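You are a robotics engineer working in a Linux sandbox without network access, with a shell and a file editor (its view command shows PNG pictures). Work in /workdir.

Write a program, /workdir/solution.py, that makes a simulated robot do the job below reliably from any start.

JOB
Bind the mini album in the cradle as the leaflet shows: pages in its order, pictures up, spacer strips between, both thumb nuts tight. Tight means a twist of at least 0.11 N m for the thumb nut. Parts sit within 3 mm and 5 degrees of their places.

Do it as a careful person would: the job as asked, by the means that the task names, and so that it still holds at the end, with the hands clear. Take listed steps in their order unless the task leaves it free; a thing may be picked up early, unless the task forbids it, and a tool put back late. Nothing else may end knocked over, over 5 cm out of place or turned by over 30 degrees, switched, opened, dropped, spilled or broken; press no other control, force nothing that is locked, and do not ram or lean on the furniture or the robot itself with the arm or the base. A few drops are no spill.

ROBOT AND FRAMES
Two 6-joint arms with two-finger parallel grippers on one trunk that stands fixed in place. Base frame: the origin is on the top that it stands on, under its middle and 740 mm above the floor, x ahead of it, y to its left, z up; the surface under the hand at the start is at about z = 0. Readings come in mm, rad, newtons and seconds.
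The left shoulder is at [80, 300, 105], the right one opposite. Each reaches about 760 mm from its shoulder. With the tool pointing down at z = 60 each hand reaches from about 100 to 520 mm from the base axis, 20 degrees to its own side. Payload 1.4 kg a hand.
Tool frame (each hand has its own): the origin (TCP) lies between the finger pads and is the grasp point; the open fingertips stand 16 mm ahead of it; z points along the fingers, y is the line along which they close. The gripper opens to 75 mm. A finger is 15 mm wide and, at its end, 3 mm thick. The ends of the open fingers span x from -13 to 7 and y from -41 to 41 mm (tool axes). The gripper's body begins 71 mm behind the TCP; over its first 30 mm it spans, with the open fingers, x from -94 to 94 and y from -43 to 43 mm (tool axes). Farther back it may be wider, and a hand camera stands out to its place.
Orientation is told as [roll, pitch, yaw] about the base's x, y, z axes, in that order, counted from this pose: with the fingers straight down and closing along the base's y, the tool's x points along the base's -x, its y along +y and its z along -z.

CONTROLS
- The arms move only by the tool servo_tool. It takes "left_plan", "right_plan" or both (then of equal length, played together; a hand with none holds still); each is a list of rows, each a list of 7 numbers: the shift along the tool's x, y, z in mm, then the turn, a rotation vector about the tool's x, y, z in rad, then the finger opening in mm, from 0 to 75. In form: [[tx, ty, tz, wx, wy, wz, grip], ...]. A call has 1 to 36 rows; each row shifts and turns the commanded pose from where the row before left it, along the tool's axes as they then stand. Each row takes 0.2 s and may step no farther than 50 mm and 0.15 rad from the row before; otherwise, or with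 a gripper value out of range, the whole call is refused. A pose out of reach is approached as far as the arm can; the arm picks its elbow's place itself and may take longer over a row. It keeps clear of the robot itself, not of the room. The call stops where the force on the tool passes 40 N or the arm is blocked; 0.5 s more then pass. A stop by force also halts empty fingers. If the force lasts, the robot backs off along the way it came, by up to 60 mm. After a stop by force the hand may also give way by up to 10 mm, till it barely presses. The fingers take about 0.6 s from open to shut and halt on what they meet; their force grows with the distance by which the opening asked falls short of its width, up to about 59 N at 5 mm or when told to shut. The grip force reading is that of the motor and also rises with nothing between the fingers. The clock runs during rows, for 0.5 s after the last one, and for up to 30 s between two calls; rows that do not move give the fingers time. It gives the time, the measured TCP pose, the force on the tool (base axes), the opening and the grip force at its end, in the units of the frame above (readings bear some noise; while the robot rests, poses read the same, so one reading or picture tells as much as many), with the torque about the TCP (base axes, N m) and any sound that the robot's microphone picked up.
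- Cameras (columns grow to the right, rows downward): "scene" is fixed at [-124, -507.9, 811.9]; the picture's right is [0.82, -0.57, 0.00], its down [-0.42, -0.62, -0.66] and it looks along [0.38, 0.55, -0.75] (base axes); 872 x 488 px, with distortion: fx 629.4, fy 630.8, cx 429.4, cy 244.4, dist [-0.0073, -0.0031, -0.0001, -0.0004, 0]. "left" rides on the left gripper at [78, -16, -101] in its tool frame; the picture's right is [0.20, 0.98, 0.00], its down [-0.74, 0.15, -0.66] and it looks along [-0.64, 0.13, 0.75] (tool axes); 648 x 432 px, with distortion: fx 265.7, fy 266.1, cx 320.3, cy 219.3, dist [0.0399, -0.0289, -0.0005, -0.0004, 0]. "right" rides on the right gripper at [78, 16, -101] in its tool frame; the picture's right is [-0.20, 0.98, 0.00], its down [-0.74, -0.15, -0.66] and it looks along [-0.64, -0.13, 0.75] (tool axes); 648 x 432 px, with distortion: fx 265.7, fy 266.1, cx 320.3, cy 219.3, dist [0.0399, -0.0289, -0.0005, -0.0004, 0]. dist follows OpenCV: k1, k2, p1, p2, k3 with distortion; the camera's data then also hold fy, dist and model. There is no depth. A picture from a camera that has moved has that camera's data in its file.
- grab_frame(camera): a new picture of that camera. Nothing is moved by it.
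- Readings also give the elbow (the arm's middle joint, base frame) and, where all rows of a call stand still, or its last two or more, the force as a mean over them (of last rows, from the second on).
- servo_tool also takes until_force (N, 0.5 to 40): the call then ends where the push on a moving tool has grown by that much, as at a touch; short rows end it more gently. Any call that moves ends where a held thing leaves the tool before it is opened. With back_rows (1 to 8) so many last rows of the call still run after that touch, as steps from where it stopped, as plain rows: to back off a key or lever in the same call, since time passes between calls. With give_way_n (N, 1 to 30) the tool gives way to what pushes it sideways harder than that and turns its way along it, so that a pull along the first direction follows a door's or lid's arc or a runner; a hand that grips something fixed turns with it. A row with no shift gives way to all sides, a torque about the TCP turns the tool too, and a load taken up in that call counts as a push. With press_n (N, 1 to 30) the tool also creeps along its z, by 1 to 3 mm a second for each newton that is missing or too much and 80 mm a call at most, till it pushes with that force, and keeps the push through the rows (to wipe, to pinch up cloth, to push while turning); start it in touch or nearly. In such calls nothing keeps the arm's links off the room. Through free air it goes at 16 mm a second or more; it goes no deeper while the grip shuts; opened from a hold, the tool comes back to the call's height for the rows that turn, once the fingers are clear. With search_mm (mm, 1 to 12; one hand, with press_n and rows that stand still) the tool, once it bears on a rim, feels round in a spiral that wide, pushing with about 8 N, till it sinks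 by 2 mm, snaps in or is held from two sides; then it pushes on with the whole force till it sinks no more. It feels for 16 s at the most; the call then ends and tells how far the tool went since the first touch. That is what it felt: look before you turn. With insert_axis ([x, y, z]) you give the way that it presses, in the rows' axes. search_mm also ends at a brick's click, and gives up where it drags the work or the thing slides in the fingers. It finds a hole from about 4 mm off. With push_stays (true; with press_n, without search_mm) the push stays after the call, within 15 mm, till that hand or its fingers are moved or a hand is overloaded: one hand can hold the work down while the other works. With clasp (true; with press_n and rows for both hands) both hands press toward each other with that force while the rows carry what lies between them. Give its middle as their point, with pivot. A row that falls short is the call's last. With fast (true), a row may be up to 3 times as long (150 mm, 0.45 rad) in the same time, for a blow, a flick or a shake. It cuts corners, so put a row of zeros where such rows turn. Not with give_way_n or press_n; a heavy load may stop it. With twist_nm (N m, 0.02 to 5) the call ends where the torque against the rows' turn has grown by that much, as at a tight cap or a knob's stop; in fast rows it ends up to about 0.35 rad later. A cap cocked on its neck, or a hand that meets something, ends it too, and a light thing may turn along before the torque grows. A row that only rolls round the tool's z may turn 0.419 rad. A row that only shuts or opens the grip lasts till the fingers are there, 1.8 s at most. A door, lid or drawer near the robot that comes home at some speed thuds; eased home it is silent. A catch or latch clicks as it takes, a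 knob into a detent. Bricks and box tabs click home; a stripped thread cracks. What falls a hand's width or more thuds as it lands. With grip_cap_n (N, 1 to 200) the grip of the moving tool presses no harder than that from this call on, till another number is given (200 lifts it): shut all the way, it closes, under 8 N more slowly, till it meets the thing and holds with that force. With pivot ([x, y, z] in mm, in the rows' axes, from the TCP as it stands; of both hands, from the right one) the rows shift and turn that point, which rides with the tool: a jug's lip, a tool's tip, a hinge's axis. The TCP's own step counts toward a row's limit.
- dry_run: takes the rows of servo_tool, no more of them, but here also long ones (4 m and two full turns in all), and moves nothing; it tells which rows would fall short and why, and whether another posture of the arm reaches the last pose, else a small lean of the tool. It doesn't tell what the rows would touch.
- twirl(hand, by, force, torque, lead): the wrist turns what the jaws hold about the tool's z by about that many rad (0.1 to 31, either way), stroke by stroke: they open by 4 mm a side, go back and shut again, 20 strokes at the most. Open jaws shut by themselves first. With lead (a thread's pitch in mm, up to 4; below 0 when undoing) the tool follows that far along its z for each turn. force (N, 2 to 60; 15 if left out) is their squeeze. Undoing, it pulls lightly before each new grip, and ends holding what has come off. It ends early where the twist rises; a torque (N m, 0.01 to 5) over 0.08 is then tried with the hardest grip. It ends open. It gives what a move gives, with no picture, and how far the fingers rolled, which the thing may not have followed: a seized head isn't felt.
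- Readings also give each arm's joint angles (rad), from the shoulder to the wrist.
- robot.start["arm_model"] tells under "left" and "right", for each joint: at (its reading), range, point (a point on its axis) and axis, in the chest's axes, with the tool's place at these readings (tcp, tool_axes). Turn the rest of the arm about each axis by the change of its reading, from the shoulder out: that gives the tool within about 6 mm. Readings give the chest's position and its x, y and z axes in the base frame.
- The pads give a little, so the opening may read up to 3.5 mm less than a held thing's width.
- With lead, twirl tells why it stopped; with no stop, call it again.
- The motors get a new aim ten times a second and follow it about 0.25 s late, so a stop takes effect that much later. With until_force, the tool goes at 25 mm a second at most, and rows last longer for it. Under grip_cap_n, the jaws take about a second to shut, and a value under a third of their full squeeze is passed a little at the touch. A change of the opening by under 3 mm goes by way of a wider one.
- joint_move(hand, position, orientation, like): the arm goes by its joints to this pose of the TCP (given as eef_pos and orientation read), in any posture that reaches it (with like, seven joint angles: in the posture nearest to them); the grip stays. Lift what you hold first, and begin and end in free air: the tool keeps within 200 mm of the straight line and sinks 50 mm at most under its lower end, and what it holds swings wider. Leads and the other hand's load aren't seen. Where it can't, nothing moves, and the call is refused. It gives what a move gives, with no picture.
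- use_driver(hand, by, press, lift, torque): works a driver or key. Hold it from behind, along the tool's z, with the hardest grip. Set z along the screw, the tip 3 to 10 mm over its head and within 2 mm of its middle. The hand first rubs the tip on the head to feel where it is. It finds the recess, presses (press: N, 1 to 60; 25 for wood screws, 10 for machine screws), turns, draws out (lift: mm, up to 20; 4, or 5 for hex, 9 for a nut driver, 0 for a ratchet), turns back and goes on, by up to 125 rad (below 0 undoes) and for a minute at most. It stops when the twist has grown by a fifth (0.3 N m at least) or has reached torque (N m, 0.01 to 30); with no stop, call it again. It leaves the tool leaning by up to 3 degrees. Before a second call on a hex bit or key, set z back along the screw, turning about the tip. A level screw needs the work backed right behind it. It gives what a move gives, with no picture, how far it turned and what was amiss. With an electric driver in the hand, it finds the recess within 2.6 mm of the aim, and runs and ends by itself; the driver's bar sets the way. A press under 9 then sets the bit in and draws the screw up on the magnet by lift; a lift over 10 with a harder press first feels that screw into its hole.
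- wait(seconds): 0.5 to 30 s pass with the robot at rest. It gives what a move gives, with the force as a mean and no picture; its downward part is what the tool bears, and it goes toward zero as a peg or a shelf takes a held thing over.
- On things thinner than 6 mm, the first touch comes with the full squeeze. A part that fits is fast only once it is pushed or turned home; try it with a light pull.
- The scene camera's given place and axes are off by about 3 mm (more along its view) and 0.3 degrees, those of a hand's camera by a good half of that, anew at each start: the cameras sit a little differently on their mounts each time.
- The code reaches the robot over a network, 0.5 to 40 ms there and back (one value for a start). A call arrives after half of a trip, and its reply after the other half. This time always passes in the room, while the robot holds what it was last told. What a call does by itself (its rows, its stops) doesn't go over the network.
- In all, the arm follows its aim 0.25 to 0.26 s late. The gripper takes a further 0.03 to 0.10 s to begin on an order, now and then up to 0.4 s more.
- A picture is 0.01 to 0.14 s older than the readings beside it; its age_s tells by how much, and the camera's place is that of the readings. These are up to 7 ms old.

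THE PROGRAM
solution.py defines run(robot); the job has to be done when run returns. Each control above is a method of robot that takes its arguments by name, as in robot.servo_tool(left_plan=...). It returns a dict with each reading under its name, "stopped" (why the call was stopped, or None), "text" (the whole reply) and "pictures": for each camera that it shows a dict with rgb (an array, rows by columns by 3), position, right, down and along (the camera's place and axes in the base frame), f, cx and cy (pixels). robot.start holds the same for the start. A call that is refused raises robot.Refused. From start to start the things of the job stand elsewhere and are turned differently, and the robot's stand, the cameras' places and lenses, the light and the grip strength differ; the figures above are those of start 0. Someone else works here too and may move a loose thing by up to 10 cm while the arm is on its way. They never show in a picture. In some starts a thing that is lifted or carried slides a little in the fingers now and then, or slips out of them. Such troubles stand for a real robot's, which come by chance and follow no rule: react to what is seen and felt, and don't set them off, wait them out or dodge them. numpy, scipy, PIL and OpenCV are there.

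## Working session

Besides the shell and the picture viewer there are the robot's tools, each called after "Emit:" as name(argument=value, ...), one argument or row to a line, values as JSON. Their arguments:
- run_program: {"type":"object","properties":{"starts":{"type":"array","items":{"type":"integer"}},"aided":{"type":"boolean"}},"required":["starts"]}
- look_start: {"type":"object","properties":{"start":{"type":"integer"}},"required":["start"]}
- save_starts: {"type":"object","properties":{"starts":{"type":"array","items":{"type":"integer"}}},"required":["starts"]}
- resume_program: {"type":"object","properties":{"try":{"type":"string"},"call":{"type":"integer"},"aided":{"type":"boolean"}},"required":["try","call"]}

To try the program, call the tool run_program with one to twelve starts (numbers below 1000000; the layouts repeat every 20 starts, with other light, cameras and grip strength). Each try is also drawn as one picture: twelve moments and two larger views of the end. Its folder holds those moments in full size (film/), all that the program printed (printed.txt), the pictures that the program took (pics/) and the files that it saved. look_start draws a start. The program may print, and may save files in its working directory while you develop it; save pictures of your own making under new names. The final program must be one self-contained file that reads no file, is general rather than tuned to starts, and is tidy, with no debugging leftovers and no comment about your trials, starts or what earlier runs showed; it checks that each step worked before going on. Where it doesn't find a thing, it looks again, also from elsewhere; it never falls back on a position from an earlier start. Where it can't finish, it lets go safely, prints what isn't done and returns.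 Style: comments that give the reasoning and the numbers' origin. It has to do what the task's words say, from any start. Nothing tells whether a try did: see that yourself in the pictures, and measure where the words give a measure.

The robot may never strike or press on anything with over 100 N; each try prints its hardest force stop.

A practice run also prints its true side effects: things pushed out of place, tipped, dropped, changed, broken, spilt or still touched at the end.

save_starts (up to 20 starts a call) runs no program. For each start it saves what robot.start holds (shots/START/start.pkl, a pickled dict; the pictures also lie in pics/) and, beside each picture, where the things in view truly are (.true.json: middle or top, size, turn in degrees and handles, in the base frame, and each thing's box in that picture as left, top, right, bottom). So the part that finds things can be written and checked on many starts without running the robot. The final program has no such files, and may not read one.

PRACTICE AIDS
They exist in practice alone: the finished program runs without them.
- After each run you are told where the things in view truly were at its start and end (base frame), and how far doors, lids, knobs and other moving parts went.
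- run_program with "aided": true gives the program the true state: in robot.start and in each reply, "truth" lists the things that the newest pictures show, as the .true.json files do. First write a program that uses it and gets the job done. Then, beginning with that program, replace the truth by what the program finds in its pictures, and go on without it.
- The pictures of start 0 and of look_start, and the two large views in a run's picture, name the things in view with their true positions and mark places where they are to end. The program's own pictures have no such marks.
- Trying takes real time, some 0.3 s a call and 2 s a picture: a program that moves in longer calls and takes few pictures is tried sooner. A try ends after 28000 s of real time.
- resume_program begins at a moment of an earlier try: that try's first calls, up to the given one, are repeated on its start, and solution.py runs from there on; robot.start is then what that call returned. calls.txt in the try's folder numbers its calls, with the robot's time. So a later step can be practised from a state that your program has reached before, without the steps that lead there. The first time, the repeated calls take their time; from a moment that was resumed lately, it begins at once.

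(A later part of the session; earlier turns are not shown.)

```bash
cd /workdir; cat src/30_mat.py src/40_edges.py
```

```text
# ---------------------------------------------------------------------------
# The cutting mat. Its printed grid tells where a hand's camera truly is.
# ---------------------------------------------------------------------------

MAT_HALF = np.array([160.0, 390.0])  # the mat measures 320 x 780 x 8 mm
MAT_TOP = 8.0
GRID, BOLD_EVERY = 10.0, 5           # a line every 10 mm; bold ones run through the middle


def find_mat(scene):
    """The mat's pose from the scene picture: a blue-grey rectangle on yellow wood."""
    cell = 5.0
    colours, seen, points = scene.plan(shift(300, 0, MAT_TOP), 450, 750, cell)
    blue = np.log((colours[..., 2].clip(0) + 8) / (colours[..., 0].clip(0) + 8))
    blue = ((blue - np.median(blue[seen])).clip(-0.3, 0.4) * seen).astype(np.float32)
    x, y = np.meshgrid(np.arange(-70, 71) * cell, np.arange(-92, 93) * cell, indexing="ij")
    best, guess = -np.inf, None
    for yaw in np.radians(np.arange(-20, 21, 2)):
        c, s = np.cos(yaw), np.sin(yaw)
        beyond = np.maximum(np.abs(c * x + s * y) - MAT_HALF[0], np.abs(c * y - s * x) - MAT_HALF[1])
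        rim = np.where(np.abs(beyond) < 20, -np.sign(beyond), 0).astype(np.float32)
        score = cv2.filter2D(blue, -1, rim, borderType=cv2.BORDER_CONSTANT)
        at = np.unravel_index(score.argmax(), score.shape)
        if score[at] > best:
            best, guess = score[at], level(*points[at], yaw)
    outline = rectangle(-MAT_HALF[0], MAT_HALF[0], -MAT_HALF[1], MAT_HALF[1], 0, polarity=1)[::2]
    result = fit(lambda eye: outline, [scene], guess, (10, 10, 0.01, 1e-5, 1e-5, 0.03), reaches=(6, 4, 3))
    return result.pose if result.share > 0.15 else None


class GridLines:
    """The thin bright lines in a hand's picture, and the camera pose that puts them on the grid."""

    def __init__(self, view, guess):
        """guess: the camera's pose in the mat's frame, good to some 8 degrees."""
        self.focal = view.focal[0]
        self.grey = np.log(view.rgb.mean(2) + 8)
        uv, across = self.ridge_points(view.free)
        way = view.rays(uv) @ guess[:3, :3].T
        spot = guess[:3, 3] + way * (guess[2, 3] / np.maximum(-way[:, 2], 1e-6))[:, None]
        # Beyond 330 mm the lines run together.
        near = np.all(np.abs(spot[:, :2]) < MAT_HALF + 30, 1) & (np.linalg.norm(spot - guess[:3, 3], axis=1) < 330)
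        self.uv, across = uv[near], across[near]
        if len(self.uv) >= 500:
            self.ray = view.rays(self.uv)
            self.ray_across = view.rays(self.uv + across)
            self.ray_along = view.rays(self.uv + across[:, ::-1] * (-1, 1))

    def ridge_points(self, free):
        """Middles of bright lines, to a fraction of a pixel, and the directions across them."""
        gx, gy, xx, xy, yy = (ndimage.gaussian_filter(self.grey, 0.9, order=order)
                              for order in ((0, 1), (1, 0), (0, 2), (1, 1), (2, 0)))
        mean, spread = (xx + yy) / 2, np.hypot((xx - yy) / 2, xy)
        bend = spread - mean
        angle = 0.5 * np.arctan2(2 * xy, xx - yy) + np.pi / 2
        nx, ny = np.cos(angle), np.sin(angle)
        offset = (gx * nx + gy * ny) / np.maximum(bend, 1e-6)
        step = ndimage.gaussian_gradient_magnitude(self.grey, 2.0)  # large beside a thing's edge
        ridge = ((np.abs(offset) * np.maximum(np.abs(nx), np.abs(ny)) <= 0.5) & (bend > 0.012)
                 & (np.abs(mean + spread) < 0.5 * bend) & (step < 0.03) & (free > 0))
        v, u = np.nonzero(ridge)
        across = np.c_[nx[ridge], ny[ridge]]
        return np.c_[u, v] + offset[ridge][:, None] * across, across

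    def straight_lines(self):
        """Hough transform: the normal, middle ray and point count of each line; each point's line."""
        flat = self.ray[:, :2] * self.focal
        tangent = unit((self.ray_along - self.ray)[:, :2])
        angles, span = 540, 600
        normals = np.c_[np.cos(np.arange(angles) * np.pi / angles), np.sin(np.arange(angles) * np.pi / angles)]
        own = np.round(np.arctan2(tangent[:, 0], -tangent[:, 1]) / np.pi * angles).astype(int)
        tried = (own[:, None] + np.arange(-24, 25)) % angles  # a point's own direction is good to 8 degrees
        rho = np.round((normals[tried] * flat[:, None]).sum(2)).astype(int).clip(-span, span - 1) + span
        votes = np.bincount((tried * 2 * span + rho).ravel(), minlength=angles * 2 * span)
        votes = cv2.GaussianBlur(votes.reshape(angles, -1).astype(np.float32), (0, 0), 0.6)
        peaks = np.argwhere((votes == cv2.dilate(votes, np.ones((13, 5), np.uint8))) & (votes > 10))
        label, lines = np.full(len(flat), -1), []
        for angle, distance in sorted(peaks, key=lambda p: -votes[p[0], p[1]])[:150]:
            normal, distance = normals[angle], distance - span
            near = np.flatnonzero((label < 0) & (np.abs(flat @ normal - distance) < 4) & (np.abs(tangent @ normal) < 0.2))
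            for tolerance in (1.2, 0.8, 0.6):
                members = near[np.abs(flat[near] @ normal - distance) < tolerance]
                if len(members) < 18:
                    break
                middle = flat[members].mean(0)
                normal = np.linalg.eigh(np.cov((flat[members] - middle).T))[1][:, 0]
                distance = middle @ normal
            else:
                label[members] = len(lines)
                lines.append(np.r_[unit(np.r_[normal, -distance / self.focal]),
                                   unit(np.r_[middle, self.focal]), len(members)])
        return np.reshape(lines, (-1, 7)), label

    def rough_pose(self, guess):
        """The turn from the lines' vanishing points, then height and place from their spacing."""
        lines, label = self.straight_lines()
        if len(lines) < 6:
            return guess
        rotation, index = guess[:3, :3], np.arange(len(lines))
        for scale in (0.1, 0.07, 0.05, 0.03, 0.02, 0.015, 0.01, 0.007, 0.005, 0.005):
            normal, middle = lines[:, :3] @ rotation.T, lines[:, 3:6] @ rotation.T
            lever = np.sqrt(1 - middle[:, :2] ** 2)
            runs_along = np.abs(normal[:, :2] / lever).argmin(1)
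            error = (normal[:, :2] / lever)[index, runs_along]
            jacobian = np.cross(normal, np.eye(3)[runs_along]) / lever[index, runs_along][:, None]
            weight = lines[:, 6] / (1 + (error / scale) ** 2) ** 2
            rotation = turn(-np.linalg.solve((jacobian * weight[:, None]).T @ jacobian + 1e-3 * np.eye(3),
                                             jacobian.T @ (weight * error))) @ rotation
        way = self.ray @ rotation.T
        run = way[:, :2] / np.maximum(-way[:, 2:], 1e-3)
        weight = ((label >= 0) & (np.abs(error) < 0.015)[label]) / (1 + (run ** 2).sum(1))
        heights = guess[2, 3] + np.arange(-20, 20, 0.25)
        waves = []
        for axis in (0, 1):
            use = (runs_along[label] != axis) & (weight > 0)
            waves.append(np.exp(2j * np.pi / GRID * heights[:, None] * run[use, axis]) @ weight[use])
        best = np.abs(waves).sum(0).argmax()
        phase = -np.angle(np.array(waves)[:, best]) * GRID / (2 * np.pi)
        return frame(rotation, np.r_[guess[:2, 3] + wrap(phase - guess[:2, 3], GRID), heights[best]])

    def refine(self, pose):
        """Least squares on each point's distance from its grid line. Gives None if they do not agree."""
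        index = np.arange(len(self.ray))
        for scale in (2, 2, 1.5, 1, 1, 0.7, 0.5, 0.4, 0.4):
            ways = [ray @ pose[:3, :3].T for ray in (self.ray, self.ray_across, self.ray_along)]
            spot, beside, ahead = (way * (pose[2, 3] / np.maximum(-way[:, 2:], 1e-3)) for way in ways)
            run = np.abs(ahead - spot)[:, :2]
            axis = run.argmin(1)  # the coordinate that stays the same along the line
            pixel = np.abs(beside - spot)[index, axis] + 1e-3
            usable = (run.min(1) < 0.25 * run.max(1)) & (pixel < 1.8)
            place = spot[:, :2] + pose[:2, 3]
            usable &= np.all(np.abs(place) < MAT_HALF - 8, 1)
            error = wrap(place[index, axis], GRID) / pixel
            slope = np.eye(3)[axis]
            slope[:, 2] = spot[index, axis] / pose[2, 3]
            jacobian = np.c_[slope, np.cross(spot, slope)] / pixel[:, None]
            weight = usable / (1 + (error / scale) ** 2) ** 2
            pose = moved(pose, -np.linalg.solve((jacobian * weight[:, None]).T @ jacobian + 1e-3 * np.eye(6),
                                                jacobian.T @ (weight * error)))
        self.on_line = usable & (np.abs(error) < 0.6)
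        self.axis, self.pixel = axis, pixel
        self.line = np.round(place[index, axis] / GRID).astype(int)
        # By chance about one point in ten lies on a line; with the right pose, most of both families do.
        agree = all(np.sum(self.on_line & (axis == a)) > max(200, 0.45 * np.sum(usable & (axis == a))) for a in (0, 1))
        return pose if agree else None

    def bold_evidence(self):
        """For each axis: how much more ink the lines of each number modulo five hold than the others."""
        ink = ndimage.gaussian_filter(self.grey, 1.2) - ndimage.gaussian_filter(self.grey, 2.5)
        ink = ndimage.map_coordinates(ink, self.uv.T[::-1], order=1) * self.pixel
        table = np.zeros((2, BOLD_EVERY))
        for axis, number in np.ndindex(table.shape):
            use = self.on_line & (self.axis == axis) & (self.line % BOLD_EVERY == number)
            table[axis, number] = np.median(ink[use]) if use.sum() > 20 else np.nan
        return np.nan_to_num(table / np.nanmedian(table, axis=1, keepdims=True) - 1)


def locate_camera(view, mat, guess, doubt):
    """The camera's true pose, or None. doubt: how many mm the guessed place may be off.

    guess(rotation) gives the expected pose, given the camera's true rotation or None.
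    """
    start = inverse(mat) @ guess(None)
    lines = GridLines(view, start)
    if len(lines.uv) < 500:
        return None
    pose = lines.refine(start) if doubt < 3 else None
    if pose is None:
        pose = lines.refine(lines.rough_pose(start))
    if pose is None:
        return None
    # The grid repeats, so the place is known but for whole lines: weigh bold lines against the guess.
    expected = (inverse(mat) @ guess((mat @ pose)[:3, :3]))[:2, 3]
    for axis, evidence in enumerate(lines.bold_evidence()):
        steps = np.arange(-3, 4)
        miss = pose[axis, 3] - steps * GRID - expected[axis]
        pose[axis, 3] -= GRID * steps[np.argmax(15 * evidence[steps % BOLD_EVERY].clip(0, 0.5) - 0.5 * (miss / doubt) ** 2)]
    view.mat_colour = np.median(view.colours(lines.uv[lines.on_line][None] + (2.5, 2.5))[0], axis=0) + 3
    return mat @ pose
# ---------------------------------------------------------------------------
# Fitting a thing's edges to pictures
# ---------------------------------------------------------------------------
# An edge sample is one row: point (3), tangent (3), outward direction (3),
# polarity (+1 brighter outside, -1 darker outside, 0 either) and weight.

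def segment(a, b, outward, polarity=0, weight=1.0, count=None):
    a, b = np.array(a, float), np.array(b, float)
    count = count or max(2, int(np.linalg.norm(b - a) / 2.5))
    points = a + (b - a) * ((np.arange(count) + 0.5) / count)[:, None]
    return np.c_[points, np.tile(np.r_[unit(b - a), outward, polarity, weight], (count, 1))]


def circle(x, y, z, radius, polarity=0, weight=1.0, count=20):
    angle = np.arange(count) * 2 * np.pi / count
    out = np.c_[np.cos(angle), np.sin(angle), np.zeros(count)]
    return np.c_[out * radius + (x, y, z), np.cross(UP, out), out, np.tile((polarity, weight), (count, 1))]


def rectangle(x0, x1, y0, y1, z, polarity=0, weight=1.0, corner=2.5):
    """The four sides, without the rounded corners."""
    return np.vstack([segment((x0 + corner, y0, z), (x1 - corner, y0, z), (0, -1, 0), polarity, weight),
                      segment((x0 + corner, y1, z), (x1 - corner, y1, z), (0, 1, 0), polarity, weight),
                      segment((x0, y0 + corner, z), (x0, y1 - corner, z), (-1, 0, 0), polarity, weight),
                      segment((x1, y0 + corner, z), (x1, y1 - corner, z), (1, 0, 0), polarity, weight)])


def cone_sides(axis, low, high, eye):
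    """The two outlines of a slim upright cone as seen from the eye; low and high are (height, radius)."""
    toward = np.r_[eye[:2] - axis, 0]
    graze = np.arccos(min(low[1] / np.linalg.norm(toward), 1.0))
    rows = []
    for side in (-1, 1):
        out = turn(UP * side * graze) @ unit(toward)
        rows.append(segment(*(out * radius + (*axis, z) for z, radius in (low, high)), out,
                            count=int((high[0] - low[0]) / 1.5)))
    return np.vstack(rows)


def hidden(points, eye, boxes):
    """Which points lie behind any of the boxes (pose, low corner, high corner)."""
    result = np.zeros(len(points), bool)
    for pose, low, high in boxes:
        back = inverse(pose)
        start, way = carry(back, points), carry(back, eye) - carry(back, points)
        way = np.where(np.abs(way) < 1e-9, 1e-9, way)
        a, b = (np.array(low) - start) / way, (np.array(high) - start) / way
        enter, leave = np.minimum(a, b).max(1), np.maximum(a, b).min(1)
        result |= (leave > np.maximum(enter, 0.002)) & (enter < 1)
    return result


def find_edges(view, rows, pose, reach):
    """Look across each sample for the nearest clear edge, within reach pixels.

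    Gives the rows in view, their pixel normals, the found pixels and the edges' steepness.
    """
    points = carry(pose, rows[:, :3])
    uv = view.pixels(points)
    along = unit(view.pixels(points + 0.1 * rows[:, 3:6] @ pose[:3, :3].T) - uv)
    normal = np.c_[-along[:, 1], along[:, 0]]
    outward = view.pixels(points + 0.1 * rows[:, 6:9] @ pose[:3, :3].T) - uv
    normal *= np.where((normal * outward).sum(1) < 0, -1, 1)[:, None]
    keep = view.shows(uv, 4) & view.shows(uv + 2 * normal) & view.shows(uv - 2 * normal)
    rows, uv, normal = rows[keep], uv[keep], normal[keep]
    if not len(rows):
        return rows, normal, uv, np.zeros(0)
    steps = np.arange(-reach - 1, reach + 1.01, 0.5)
    profile = view.colours(uv[:, None] + steps[:, None] * normal[:, None])
    slope = profile[:, 2:] - profile[:, :-2]
    steep = np.sqrt((slope ** 2).mean(2))
    steep[slope.sum(2) * rows[:, 9:10] < 0] = 0
    steps = steps[1:-1]
    peak = (steep[:, 1:-1] >= steep[:, :-2]) & (steep[:, 1:-1] > steep[:, 2:])
    merit = np.sqrt(steep[:, 1:-1]) * peak * np.exp(-0.5 * (steps[1:-1] / (0.7 * reach)) ** 2)
    best, index = merit.argmax(1) + 1, np.arange(len(rows))
    before, top, after = (steep[index, best + k] for k in (-1, 0, 1))
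    offset = steps[best] + 0.25 * (before - after) / np.minimum(before - 2 * top + after, -1e-6)
    found = merit.max(1) > 0
    return rows, normal, uv + np.where(found, offset, 0)[:, None] * normal, top * found


Fit = namedtuple("Fit", "pose share count")  # share: of the samples in view, those that met an edge


def fit(edges, views, guess, leeway, boxes=(), reaches=(6, 4, 3, 2, 2)):
    """Move a thing from the guess until its edges, edges(eye), lie on those of the pictures.

    leeway: how far the guess may be off along and about the thing's own axes (6 numbers).
    """
    pose, leeway = guess.copy(), np.asarray(leeway, float)
    share = count = 0
    for reach in reaches:
        matches = []
        for view in views:
            rows = edges(carry(inverse(pose), view.eye))
            rows = rows[~hidden(carry(pose, rows[:, :3]), view.eye, boxes)]
            match = find_edges(view, rows, pose, reach)
            if len(match[0]):
                matches.append((view, *match))
        if not matches:
            return Fit(pose, 0.0, 0)
        for scale in np.array([0.6, 0.4, 0.25]) * reach:
            off = inverse(guess) @ pose
            normal_matrix = np.diag(1 / leeway ** 2)
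            gradient = np.r_[off[:3, 3], turn_vector(off[:3, :3])] / leeway ** 2
            met = count = 0
            for view, rows, normal, found, steep in matches:
                points = carry(pose, rows[:, :3])
                uv = view.pixels(points)
                error = ((uv - found) * normal).sum(1)
                slope = np.stack([((view.pixels(points + 0.05 * axis) - uv) * normal).sum(1) / 0.05
                                  for axis in pose[:3, :3].T], 1).clip(-20, 20)
                jacobian = np.c_[slope, np.cross(rows[:, :3], slope)]
                # An edge of 8 grey levels a pixel is found about as well as any; neighbouring
                # samples share their errors, so each counts as good to only about a pixel.
                weight = rows[:, 10] * np.minimum(steep / 8, 1) ** 2 / (1 + (error / scale) ** 2) ** 2
                normal_matrix += (jacobian * weight[:, None]).T @ jacobian
                gradient += jacobian.T @ (weight * error)
                met += np.sum((np.abs(error) < 0.9) & (steep > 2.0))
                count += len(rows)
            step = -np.linalg.solve(normal_matrix, gradient)
            pose = pose @ frame(turn(step[3:]), step[:3])
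            share = met / count
    return Fit(pose, share, count)
```

```bash
cd /workdir; cat src/50_arm.py
```

```text
# ---------------------------------------------------------------------------
# The arms
# ---------------------------------------------------------------------------

WIDE_OPEN = 75.0
AT_LIMIT = 0.06   # rad that a joint should keep from its end, to leave room for corrections
FINGERTIP = 16.0  # the fingertips stand this far ahead of the TCP

# The fingers' outlines as the hand's camera sees them, measured in pictures: which finger (-1 on
# the camera's side), both ends (tool axes, y outward from the finger's inner face), outward direction.
FINGER_LINES = [(-1, (7.1, 2.7, 11.5), (7.4, 6.9, -13.0), (0, 1, 0)),
                (-1, (7.8, 9.6, -20.5), (7.8, 22.3, -51.0), (0, 1, 0)),
                (1, (8.0, 1.5, 11.5), (8.0, 6.0, -14.0), (0, 1, 0)),
                (1, (8.1, 8.7, -20.5), (8.2, 18.8, -45.0), (0, 1, 0)),
                (-1, (-9.4, -0.4, 9.5), (-52.9, 2.3, -38.5), (-1, 0, 0)),
                (1, (-9.4, -0.4, 9.5), (-52.9, 2.3, -38.5), (-1, 0, 0)),
                (1, (-2.0, 0.0, 15.1), (3.0, 0.0, 15.1), (0, 0, 1))]
FINGER_HULLS = [[(8, 0, 15), (8, 2.5, 15), (-6, 0, 15), (8, 9.5, -20), (8, 0, -20), (-36, 0, -20)],
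                [(8, 9.5, -20), (8, 0, -20), (-36, 0, -20), (8, 27, -56), (10, 27, -70), (-75, 0, -62)]]


class Chain:
    """An arm's joints and links, as robot.start tells them."""

    TURNING = [0, 1, 3, 4, 5, 6]  # the third of the seven joints is fixed

    def __init__(self, start, name):
        model = start["arm_model"][name]
        chest = frame(nearest_rotation(np.array(start["chest axes"]).T), start["chest position"])
        self.at = np.array(model["at"])[self.TURNING]
        self.low, self.high = (np.array(model["range"])[self.TURNING] + (0.02, -0.02)).T
        self.low[2] = 0.45  # with the elbow straighter than this, the arm is hard to steer
        self.points = carry(chest, model["point"])[self.TURNING]
        self.axes = unit(np.array(model["axis"])[self.TURNING] @ chest[:3, :3].T)
        self.tool = chest @ frame(nearest_rotation(np.array(model["tool_axes"]).T), model["tcp"])

    def pose(self, joints):
        """The tool's pose, and how it changes with each joint (6 x 6)."""
        pose, axes, points = np.eye(4), [], []
        for axis, point, angle in zip(self.axes, self.points, joints - self.at):
            axes.append(pose[:3, :3] @ axis)
            points.append(carry(pose, point))
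            rotation = turn(axis * angle)
            pose = pose @ frame(rotation, point - rotation @ point)
        pose = pose @ self.tool
        return pose, np.c_[np.cross(axes, pose[:3, 3] - points), axes].T


class TrueChain:
    """Where the tool truly is at given joint readings, learnt from the pictures of the mat.

    The unknowns: each joint's zero (6), the arm's foot's shift (3) and turn (3), and the sag of
    shoulder and elbow (2). Their usual values and spreads come from calibrating against the grid.
    """

    USUAL = np.r_[np.radians([0, 0.45, 0.3, 0, 0, 0]), 0, 0, 0, np.radians([0, -1.1, 0, 0.3, 0.3])]
    SPREAD = np.r_[np.radians([1, 1, 1, 5, 2, 3]), 20, 12, 6, np.radians([0.5, 0.6, 1, 0.3, 0.3])]
    SCATTER = np.array([0.6, 0.6, 0.6, 0.004, 0.004, 0.004])  # backlash that no model explains

    def __init__(self, chain):
        self.chain = chain
        self.errors = self.USUAL.copy()
        self.covariance = np.diag(self.SPREAD ** 2)
        self.rest = np.zeros(6)  # what the model left unexplained in the newest picture

    def model(self, joints):
        """The pose, and how it changes with the joints and with the unknowns."""
        levers = -self.chain.pose(joints)[1][2, 1:3] / 300
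        joints = joints + self.errors[:6] + np.r_[0, self.errors[12:] * levers, 0, 0, 0]
        pose, by_joint = self.chain.pose(joints)
        foot, rotation = self.chain.points[0], turn(self.errors[9:12])
        by_foot = np.eye(6)
        by_foot[:3, 3:] = np.cross(np.eye(3), pose[:3, 3] - foot).T
        pose = frame(rotation, foot - rotation @ foot + self.errors[6:9]) @ pose
        return pose, by_joint, np.c_[by_joint, by_foot, by_joint[:, 1:3] * levers]

    def pose(self, joints):
        return moved(self.model(joints)[0], self.rest)

    def doubt(self, joints):
        """By how many mm the predicted place may be off."""
        slope = self.model(joints)[2][:3]
        return 1 + np.sqrt(np.trace(slope @ self.covariance @ slope.T))

    def learn(self, sightings):
        """Fit the unknowns to pairs of joint readings and true poses, the newest last."""
        for _ in range(2 if len(sightings) > 8 else 4):
            normal_matrix = np.diag(1 / self.SPREAD ** 2)
            gradient = (self.USUAL - self.errors) / self.SPREAD ** 2
            for joints, seen in sightings:
                pose, _, slope = self.model(joints)
                slope = slope / self.SCATTER[:, None]
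                normal_matrix += slope.T @ slope
                gradient += slope.T @ (difference(pose, seen) / self.SCATTER)
            self.covariance = np.linalg.inv(normal_matrix)
            self.errors = self.errors + self.covariance @ gradient
        self.rest = difference(self.model(joints)[0], seen)

    def solve(self, goal, joints):
        """The readings near the given ones that put the tool there; at a joint's limit the turn gives way."""
        weight = np.array([1, 1, 1, 40, 40, 10])
        for _ in range(25):
            pose, slope, _ = self.model(joints)
            error = difference(moved(pose, self.rest), goal) * weight
            # The rows below the slope damp the step, which a nearly straight elbow would blow up.
            low, high = np.maximum(self.chain.low - joints, -0.25), np.minimum(self.chain.high - joints, 0.25)
            step = lsq_linear(np.vstack([slope * weight[:, None], 4 * np.eye(6)]), np.r_[error, np.zeros(6)],
                              (low, high), method="bvls").x
            joints = joints + step
            if np.abs(step).max() < 2e-4:
                break
        return joints

    def posture(self, goal, joints):
        """Like solve(), for a goal that may lie far off: first aim the shoulder and the wrist's roll."""
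        joints, foot = joints.copy(), self.chain.points[0]
        now, then = (np.arctan2(*(pose[:3, 3] - foot)[1::-1]) for pose in (self.pose(joints), goal))
        joints[0] += wrap(then - now) * np.sign(self.chain.axes[0, 2])
        pose, slope, _ = self.model(joints)
        roll = yaw_of(inverse(pose) @ goal) * np.sign(slope[3:, 5] @ pose[:3, 2])
        joints[5] = wrap(joints[5] + roll)
        return self.solve(goal, np.clip(joints, self.chain.low, self.chain.high))


class Arm:
    """One arm with its gripper and camera. All poses are true ones, not those that it reads."""

    def __init__(self, robot, name):
        self.robot, self.name = robot, name
        self.side = 1 if name == "left" else -1
        self.chain = Chain(robot.start, name)
        self.true = TrueChain(self.chain)
        self.reading = robot.start
        self.command = self.read_pose()  # the rows of servo_tool go on from the last commanded pose
        self.grip = WIDE_OPEN
        self.mat = None
        self.told_mount = inverse(self.command) @ View(robot.start["pictures"][name]).told
        self.mount = self.told_mount
        self.finger_views, self.sightings = [], []
        self.load = self.in_hand = None  # what it holds, and that thing's pose in the tool's frame

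    def read(self, what):
        return np.array(self.reading[f"{self.name}_{what}"], float)

    def read_pose(self):
        rotation = Rotation.from_euler("xyz", self.read("orientation")).as_matrix()
        return frame(rotation, self.read("eef_pos")) @ FINGERS_DOWN

    @property
    def joints(self):
        """The angles read in steps of 0.1 degrees, or 0.7 mm at the tool; the tool's pose reads finer."""
        joints = self.read("joint angles")[Chain.TURNING]
        pose, slope = self.chain.pose(joints)
        return joints + np.linalg.solve(slope, difference(pose, self.read_pose())).clip(-0.01, 0.01)

    @property
    def pose(self):
        return self.true.pose(self.joints)

    @property
    def opening(self):
        return float(self.read("opening"))

    def bearing(self, pose):
        """The direction in which a place lies from the arm's foot."""
        return np.arctan2(*(pose[:3, 3] - self.chain.points[0])[1::-1])

    def distance(self, pose):
        return np.linalg.norm((pose[:3, 3] - self.chain.points[0])[:2])

    def nearest(self, goal):
        """The pose that the tool would reach when sent to the goal."""
        return self.true.pose(self.true.posture(goal, self.joints))

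    def strain(self, goal):
        """0 for a pose well within reach, AT_LIMIT where a joint is at its end, then plus the rad that it misses by."""
        joints = self.true.posture(goal, self.joints)
        error = difference(goal, self.true.pose(joints))
        margin = np.minimum(joints - self.chain.low, self.chain.high - joints).min()
        return np.linalg.norm(error[3:]) + np.linalg.norm(error[:3]) / 100 + max(0, AT_LIMIT - margin)

    # -- moving --

    def go(self, *goals, pace=35.0, fine=False, **options):
        """Along straight lines through the goals, pace mm a row. Tells whether nothing stopped it.

        Friction holds the joints a little off their command. A fine move keeps that lag, so that
        a small step is commanded as just that step.
        """
        path, joints = [], self.joints
        for goal in goals:
            end = self.true.posture(goal, joints)
            a, b = self.true.pose(joints)[:3, 3], self.true.pose(end)[:3, 3]
            swing = np.linalg.norm(self.true.model(joints)[1][3:] @ (end - joints))
            count = int(np.ceil(max(np.linalg.norm(b - a) / pace, swing / 0.11, 1)))
            for part in np.arange(1, count + 1) / count:
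                between = np.clip(joints + part * (end - joints), self.chain.low, self.chain.high)
                between = self.true.solve(frame(self.true.pose(between)[:3, :3], a + part * (b - a)), between)
                path.append(self.chain.pose(between)[0])
            joints = end
        lag = difference(self.chain.pose(self.joints)[0], self.command)
        shares = np.ones(len(path)) if fine else np.linspace(1, 0, len(path) + 1)[1:]
        done = self.play([moved(pose, lag * share) for pose, share in zip(path, shares)], **options)
        if done and not fine:
            # Part of the lag is lasting (sag, or a command that the robot has set back).
            self.command = moved(self.command, 0.3 * difference(self.command, self.read_pose()))
        return done

    def play(self, poses, **options):
        rows = []
        for pose in poses:
            change = difference(self.command, pose)
            count = int(max(np.linalg.norm(change[:3]) / 48, np.linalg.norm(change[3:]) / 0.145)) + 1
            for _ in range(count):
                axes = self.command[:3, :3]
                rows.append([*(change[:3] @ axes / count), *(change[3:] @ axes / count), self.grip])
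                self.command = moved(self.command, change / count)
        for first in range(0, len(rows), 36):
            plan = np.array(rows[first:first + 36]).tolist()
            self.reading = self.robot.servo_tool(**{self.name + "_plan": plan}, **options)
            if self.reading["stopped"]:
                break
        astray = difference(self.command, self.read_pose())
        if self.reading["stopped"] or np.linalg.norm(astray[:3]) > 8 or np.linalg.norm(astray[3:]) > 0.06:
            self.command = self.read_pose()  # as the robot does after a stop, or a row that fell short
        return not self.reading["stopped"] and np.linalg.norm(astray[:3]) < 20

    def set_grip(self, opening, **options):
        self.grip = float(np.clip(opening, 0, WIDE_OPEN))
        return self.play([self.command], **options)

    # -- seeing --

    def finger_frames(self, opening):
        """For each finger, how to take points from its table into the tool's frame."""
        sides = {finger: finger * self.side for finger in (-1, 1)}
        return {finger: frame(np.diag([1, y, 1]), (0, y * opening / 2, 0)) for finger, y in sides.items()}

    def calibrate_mount(self, view):
        """The camera sits up to 5 mm off its told place; the open fingers in its pictures show where."""
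        view = copy(view)
        view.pose = self.told_mount
        self.finger_views.append(view)
        frames = self.finger_frames(WIDE_OPEN)
        rows = np.vstack([segment(*carry(frames[finger], (a, b)), frames[finger][:3, :3] @ out, 1)
                          for finger, a, b, out in FINGER_LINES])
        result = fit(lambda eye: rows, self.finger_views, np.eye(4), (2, 1.2, 2, 0.002, 0.002, 0.002),
                     reaches=(10, 7, 5, 3, 2, 2))
        self.mount = inverse(result.pose) @ self.told_mount

    def free_pixels(self, view):
        """The mask of what the gripper leaves in view."""
        reach = max(45, self.opening / 2 + 27)
        hulls = [carry(place, hull) for place in self.finger_frames(self.opening).values() for hull in FINGER_HULLS]
        hulls.append([(x, y * reach, z) for x, z in ((10, -60), (-75, -60), (10, -90), (-75, -110)) for y in (-1, 1)])
        free = np.ones(view.rgb.shape[:2], np.uint8)
        for hull in hulls:
            local = carry(inverse(self.mount), hull)
            uv = local[:, :2] / local[:, 2:] * view.focal + view.centre
            cv2.fillConvexPoly(free, cv2.convexHull(np.round(uv).astype(np.int32)), 0)
        return cv2.erode(free, np.ones((7, 7), np.uint8))

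    def look(self):
        """A new picture. If view.sure, the grid in it has told where the camera and the tool are."""
        view = View(self.robot.grab_frame(camera=self.name)["pictures"][self.name])
        if self.opening > WIDE_OPEN - 0.5 and len(self.finger_views) < 5:
            self.calibrate_mount(view)
        view.free = self.free_pixels(view)
        # Before anything is learnt, the place that the tool reads is the best guess.
        expected = self.pose if self.sightings else self.read_pose()
        doubt = self.true.doubt(self.joints) if self.sightings else 12.0

        def guess(rotation):
            axes = expected[:3, :3] if rotation is None else rotation @ self.mount[:3, :3].T
            return frame(axes, expected[:3, 3]) @ self.mount

        camera = locate_camera(view, self.mat, guess, doubt)
        view.sure = camera is not None
        view.pose = camera if view.sure else guess(None)
        if view.sure:
            # Of several sightings in one posture only the newest counts.
            self.sightings = [old for old in self.sightings[-40:] if np.abs(old[0] - self.joints).max() > 0.15]
            self.sightings.append((self.joints, camera))
            self.true.learn([(joints, seen @ inverse(self.mount)) for joints, seen in self.sightings])
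        return view
```

```bash
cd /workdir; cat src/60_things.py src/65_leaflet.py
```

```text
# ---------------------------------------------------------------------------
# The things of the job. Sizes are measured in pictures located by the grid.
# ---------------------------------------------------------------------------
# A thing's frame lies in the middle of its underside: x along its length, y toward its holes, z up.

RAIL_TOP = 20.0      # the drying rests stand 12 mm high on the mat
POST_X, POST_Y = 35.0, 19.0
POST_TOP = 44.0      # above the post cover's underside

# Colours as log(red / green), log(blue / green) and log brightness, each relative to the mat's,
# which takes out the light and the camera's cast; then the spread of the hue and of the brightness.
COLOURS = {"red": (1.17, -0.24, -0.3, 0.25, 0.8), "yellow": (0.27, -1.25, 0.05, 0.25, 0.8),
           "green": (-0.59, -0.44, -0.55, 0.2, 0.8), "blue": (-0.5, 0.33, -0.1, 0.2, 0.8),
           "brown": (0.35, -0.49, 0.1, 0.08, 0.8), "wood": (0.22, -0.34, 0.25, 0.07, 0.8),
           "dark": (0.1, 0.02, -1.0, 0.08, 0.45), "pale": (0.02, -0.15, 0.5, 0.16, 0.35),
           "teal": (-0.17, -0.01, -0.35, 0.08, 0.6), "brass": (0.32, -1.1, -0.2, 0.28, 1.0)}


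def likeness(colours, white, name):
    """From 0 to 1: how much like the named colour these are, where a grey thing has the colour white."""
    red, blue, bright, hue_spread, bright_spread = COLOURS[name]
    logs = np.log((colours.clip(0) + 5) / (white + 5))
    hue = np.hypot(logs[..., 0] - logs[..., 1] - red, logs[..., 2] - logs[..., 1] - blue) / hue_spread
    return np.exp(-0.5 * (hue ** 4 + ((logs.mean(-1) - bright) / bright_spread) ** 4))


def post_edges(x, above, eye):
    """A post's outline above some height; its last 7 mm taper to a tip of 2 mm radius."""
    rows = [circle(x, POST_Y, POST_TOP, 2.0, count=12),
            cone_sides((x, POST_Y), (POST_TOP - 7, 2.95), (POST_TOP - 1, 2.15), eye)]
    if above < POST_TOP - 10:
        rows.append(cone_sides((x, POST_Y), (above + 1, 2.95), (POST_TOP - 7, 2.95), eye))
    return np.vstack(rows)


class Thing:
    name = "thing"
    period = 2 * np.pi                 # the turn after which it looks the same
    supports = (RAIL_TOP, MAT_TOP)     # heights at which it may lie
    holes = ((-POST_X, POST_Y, 0), (POST_X, POST_Y, 0))
    least_count = 50                   # so many samples of its edges must be in view
    half, thick, height = (0.0, 0.0), 0.0, 0.0
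    faces = ()                         # seen from above: colour, x from, x to, y from, y to
    bulges = ()                        # boxes (low corner, high corner) that may hide its own edges

    def __init__(self):
        self.pose = None
        self.seat = shift(y=POST_Y - self.holes[0][1])  # its place in the album's frame, but for the height

    @property
    def face_height(self):
        return self.thick

    def outline(self, eye):
        raise NotImplementedError

    def edges(self, eye):
        rows = self.outline(eye)
        return rows[~hidden(rows[:, :3], eye, [(np.eye(4), *box) for box in self.bulges])]

    def board(self):
        return rectangle(-self.half[0], self.half[0], -self.half[1], self.half[1], self.thick)

    def hole_rims(self):
        return np.vstack([circle(x, y, self.thick, 3.45, count=16) for x, y, _ in self.holes])

    def is_shown_by(self, result):
        """With the right pose 75 to 99 % of the samples meet an edge, with a wrong one up to about half."""
        return result.share > 0.62 and result.count >= self.least_count

    def covers(self, pose):
        return self.pose is not None and np.all(np.abs((inverse(self.pose) @ pose)[:2, 3]) < self.half)

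    def boxes(self, pose):
        """What it hides of other things, with a margin for the blur of its own edges."""
        half = np.array(self.half) + 0.8
        return [(pose, (*-half, 0), (*half, self.thick)), *((pose, *box) for box in self.bulges)]


class Page(Thing):
    half, thick, height = (55.0, 29.0), 2.4, 6.0
    bulges = (((-46.8, -24.8, 2.4), (46.8, 3.8, 5.9)),)  # the picture stands proud of the page

    def __init__(self, colour):
        super().__init__()
        self.colour, self.name = colour, f"{colour} page"
        self.faces = ((colour, -55, 55, -29, 29), (None, -47, 47, -25, 4))

    def outline(self, eye):
        return np.vstack([self.board(), self.hole_rims(), rectangle(-47, 47, -25, 4, self.height, -1)])


class Strip(Thing):
    name, period = "spacer strip", np.pi
    holes = ((-POST_X, 0, 0), (POST_X, 0, 0))
    half, thick, height = (55.0, 10.0), 4.0, 4.0
    faces = (("brown", -55, 55, -10, 10),)

    def outline(self, eye):
        return np.vstack([self.board(), self.hole_rims()])


class PostCover(Thing):
    name = "post cover"
    half, thick, height = (57.0, 30.0), 3.0, POST_TOP
    faces = (("dark", -57, 57, -30, 30), ("pale", -47, 47, -25, 4))
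    bulges = (((-46.8, -24.8, 3.0), (46.8, 3.8, 6.5)),)

    def outline(self, eye):
        return np.vstack([self.board(), rectangle(-47, 47, -25, 4, 6.6, -1),
                          *(post_edges(x, self.thick, eye) for x in (-POST_X, POST_X))])


class PatternedCover(Thing):
    name = "patterned cover"
    half, thick, height = (57.0, 30.0), 3.0, 3.0
    faces = (("dark", -57, 57, 8, 30), ("pale", -57, 57, -30, 8))

    def outline(self, eye):
        return np.vstack([self.board(), self.hole_rims(), segment((-55, 8.1, 3), (55, 8.1, 3), (0, 1, 0), -1)])


class Nut(Thing):
    name, period, supports = "thumb nut", 0.0, (MAT_TOP,)
    holes = ((0, 0, 0),)
    half, thick, height = (10.0, 10.0), 12.0, 12.0
    least_count = 25
    faces = (("brass", -9, 9, -9, 9),)

    def outline(self, eye):
        foot = circle(0, 0, 0, 9.8, count=28)
        facing = ((eye - foot[:, :3]) * foot[:, 6:9]).sum(1) > 0
        return np.vstack([circle(0, 0, 12, 9.8, count=28), circle(0, 0, 12, 3.1, count=16), foot[facing]])


class Cradle(Thing):
    name, period, supports = "cradle", np.pi, (MAT_TOP,)
    half, thick, height = (75.0, 50.0), 10.0, 29.4
    face_height = 22.0
    ledge = 24.0  # the post cover rests this high, between two wooden blocks with walls round it
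    faces = (("teal", -75, 75, -50, 50), ("wood", -66, -40, -38, 38), ("wood", 40, 66, -38, 38))
    bulges = tuple((np.minimum(*corners) + 0.2, np.maximum(*corners) - 0.2)
                   for low, high in (((40, -38, 10), (66, 38, ledge)), ((58, -38, 10), (66, 38, 29)),
                                     ((40, 32, 10), (66, 38, 29)), ((40, -38, 10), (66, -32, 29)))
                   for corners in (np.array([low, high]), np.array([low, high]) * (-1, 1, 1)))

    def outline(self, eye):
        """Of the edges of base and blocks, those at which the far side drops out of sight."""
        rows = [rectangle(-75, 75, -50, 50, 10, weight=0.3)]
        for end in (-1, 1):
            rows += [segment((66 * end, -36, 29), (66 * end, 36, 29), (end, 0, 0)),
                     segment((58 * end, -30, 29), (58 * end, 30, 29), (-end, 0, 0)),
                     segment((40 * end, -30, self.ledge), (40 * end, 30, self.ledge), (-end, 0, 0))]
            for side in (-1, 1):
                rows += [segment((41 * end, 38 * side, 29.4), (65 * end, 38 * side, 29.4), (0, side, 0)),
                         segment((41 * end, 32 * side, 29.4), (57 * end, 32 * side, 29.4), (0, -side, 0))]
        return np.vstack(rows)


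class Album:
    """The post cover with what is stacked on it so far, in the post cover's frame."""

    def __init__(self):
        self.pose = None
        self.parts = []
        self.free_posts = [-POST_X, POST_X]

    @property
    def thick(self):
        return sum(part.thick for part in self.parts)

    def place_of(self, part, height):
        return self.pose @ raised(part.seat, height)

    def hole_errors(self, part, height):
        """The way from each of the part's holes to its place at that height."""
        return carry(self.place_of(part, height), part.holes) - carry(part.pose, part.holes)

    def edges(self, eye):
        return np.vstack([post_edges(x, self.thick, eye) for x in self.free_posts])


def colour_maps(names, views, plane, half_x, half_y, cell):
    """For each colour, a map of it on the plane from all views; steep looks count most."""
    sums, total = dict.fromkeys(names, 0.0), 1e-6
    for view in views:
        colours, seen, points = view.plan(plane, half_x, half_y, cell)
        weight = seen * (unit(view.eye - points) @ plane[:3, 2]).clip(0) ** 8
        total = total + weight
        for name in names:
            sums[name] = sums[name] + weight * likeness(colours, view.mat_colour, name)
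    return {name: (sums[name] / total).astype(np.float32) for name in names}, points


def colour_matches(thing, views, plane):
    """Poses on the plane, best first, at which the colours lie as on the thing's face."""
    cell, border = 2.0, 6.0
    names = {face[0] for face in thing.faces if face[0]}
    maps, points = colour_maps(names, views, plane, *(MAT_HALF + 40), cell)
    steps = int(np.hypot(*thing.half) / cell + 6)
    x, y = np.mgrid[-steps:steps + 1, -steps:steps + 1] * cell
    yaws = np.arange(0, max(thing.period, 0.01), np.radians(4))
    scores = np.zeros((len(yaws), *points.shape[:2]), np.float32)
    for score, yaw in zip(scores, yaws):
        u, v = np.cos(yaw) * x + np.sin(yaw) * y, np.cos(yaw) * y - np.sin(yaw) * x
        near = (np.abs(u) < thing.half[0] + border) & (np.abs(v) < thing.half[1] + border)
        for name in names:
            wanted = np.zeros(x.shape, bool)
            for colour, x0, x1, y0, y1 in thing.faces:
                wanted[(u > x0) & (u < x1) & (v > y0) & (v < y1)] = colour == name
            kernel = wanted / wanted.sum() - (near & ~wanted) / (near & ~wanted).sum()
            score += cv2.filter2D(maps[name], -1, np.float32(kernel / len(names)), borderType=cv2.BORDER_CONSTANT)
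    best = scores.max(0)
    peaks = np.argwhere((best == ndimage.maximum_filter(best, 13)) & (best > 0.25))
    return [(best[i, j], level(*points[i, j], yaw_of(plane) + yaws[scores[:, i, j].argmax()]))
            for i, j in sorted(peaks, key=lambda p: -best[p[0], p[1]])[:8]]


LYING = (4, 4, 0.5, 0.005, 0.005, 0.06)  # leeway of a thing that lies flat at a known height


def fit_around(thing, views, guess, leeway, boxes=(), spread=5.0):
    """Like fit(), but where that ends on the wrong edges, try again from places around the guess."""
    best = fit(thing.edges, views, guess, leeway, boxes)
    if best.share < 0.75:
        for x, y in product((-spread, 0, spread), repeat=2):
            result = fit(thing.edges, views, guess @ shift(x, y), leeway, boxes)
            best = max(best, result, key=lambda r: r.share * min(r.count, thing.least_count))
    return best


def search(thing, views, mat, support, taken):
    """The poses, best first, where colours and edges fit the thing lying at that height, clear of those taken."""
    found = []
    for score, pose in colour_matches(thing, views, raised(mat, support + thing.face_height - MAT_TOP)):
        if not any(other.covers(pose) for other in taken):
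            near = sorted(views, key=lambda view: np.linalg.norm(view.eye - pose[:3, 3]))[:3]
            result = fit_around(thing, near, raised(pose, -thing.face_height), LYING)
            if thing.is_shown_by(result):
                found.append((score + result.share, result.pose))
    return [pose for _, pose in sorted(found, key=lambda pair: -pair[0])]
# ---------------------------------------------------------------------------
# The leaflet
# ---------------------------------------------------------------------------

PAGE_COLOURS = ("red", "yellow", "green", "blue")
# The steps stand five to a row, 78 mm apart, in rows 82 mm apart. Steps 4, 6, 8 and 10 add a page.
PAGE_STEPS = [(-82 * ((step - 1) // 5), -78 * ((step - 1) % 5)) for step in (4, 6, 8, 10)]


def page_order(views, mat):
    """The pages' colours in the order of the leaflet's steps, or None if they are not plain.

    A step draws its new part in full colour over the faded earlier ones: a page shows as a bar
    of about 40 x 5 mm that sinks a little to the right, with blank paper above it.
    """
    # The sheet stands some 25 mm behind the mat and leans back by 25 degrees; x runs up it, y to the left.
    sheet = mat @ frame(turn((0, np.radians(-65), 0)), (MAT_HALF[0] + 25, 0, -MAT_TOP)) @ shift(170)
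    up, left = np.mgrid[-14:15, -20:21]
    bar, above = (np.abs(up - 0.15 * left - height) < 2.5 for height in (0, 9))
    strength = {name: np.zeros((301, 601)) for name in PAGE_COLOURS}
    for view in views:
        colours, seen, _ = view.plan(sheet, 150, 300, 1.0)
        if not seen.any():
            continue
        logs = np.log(colours.clip(0) / np.median(colours[seen], axis=0) + 0.15)
        hue = np.stack([logs[..., 0] - logs[..., 1], logs[..., 2] - logs[..., 1]], -1)
        blank = cv2.filter2D(np.exp(logs.mean(-1)).clip(0, 0.9) / 0.9, -1, above / above.sum()) ** 3
        for name in PAGE_COLOURS:
            way = unit(np.array(COLOURS[name][:2]))
            pure = (hue @ way - 1.5 * np.abs(hue @ (way[1], -way[0]))).clip(0, 0.6) * seen
            bars = ndimage.maximum_filter(cv2.filter2D(pure, -1, bar / bar.sum()) * blank, 15)
            strength[name] = np.maximum(strength[name], bars)
    # An order is as good as its weakest page, wherever the sheet's steps are laid on the pictures.
    offsets = np.array(PAGE_STEPS) - PAGE_STEPS[2]
    shifted = {(name, k): ndimage.shift(strength[name], -offset, order=0)
               for name in PAGE_COLOURS for k, offset in enumerate(offsets)}
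    (second, _), (best, order) = sorted((np.min([shifted[name, k] for k, name in enumerate(order)], 0).max(), order)
                                        for order in permutations(PAGE_COLOURS))[-2:]
    return order if best > max(0.05, 2 * second) else None
```

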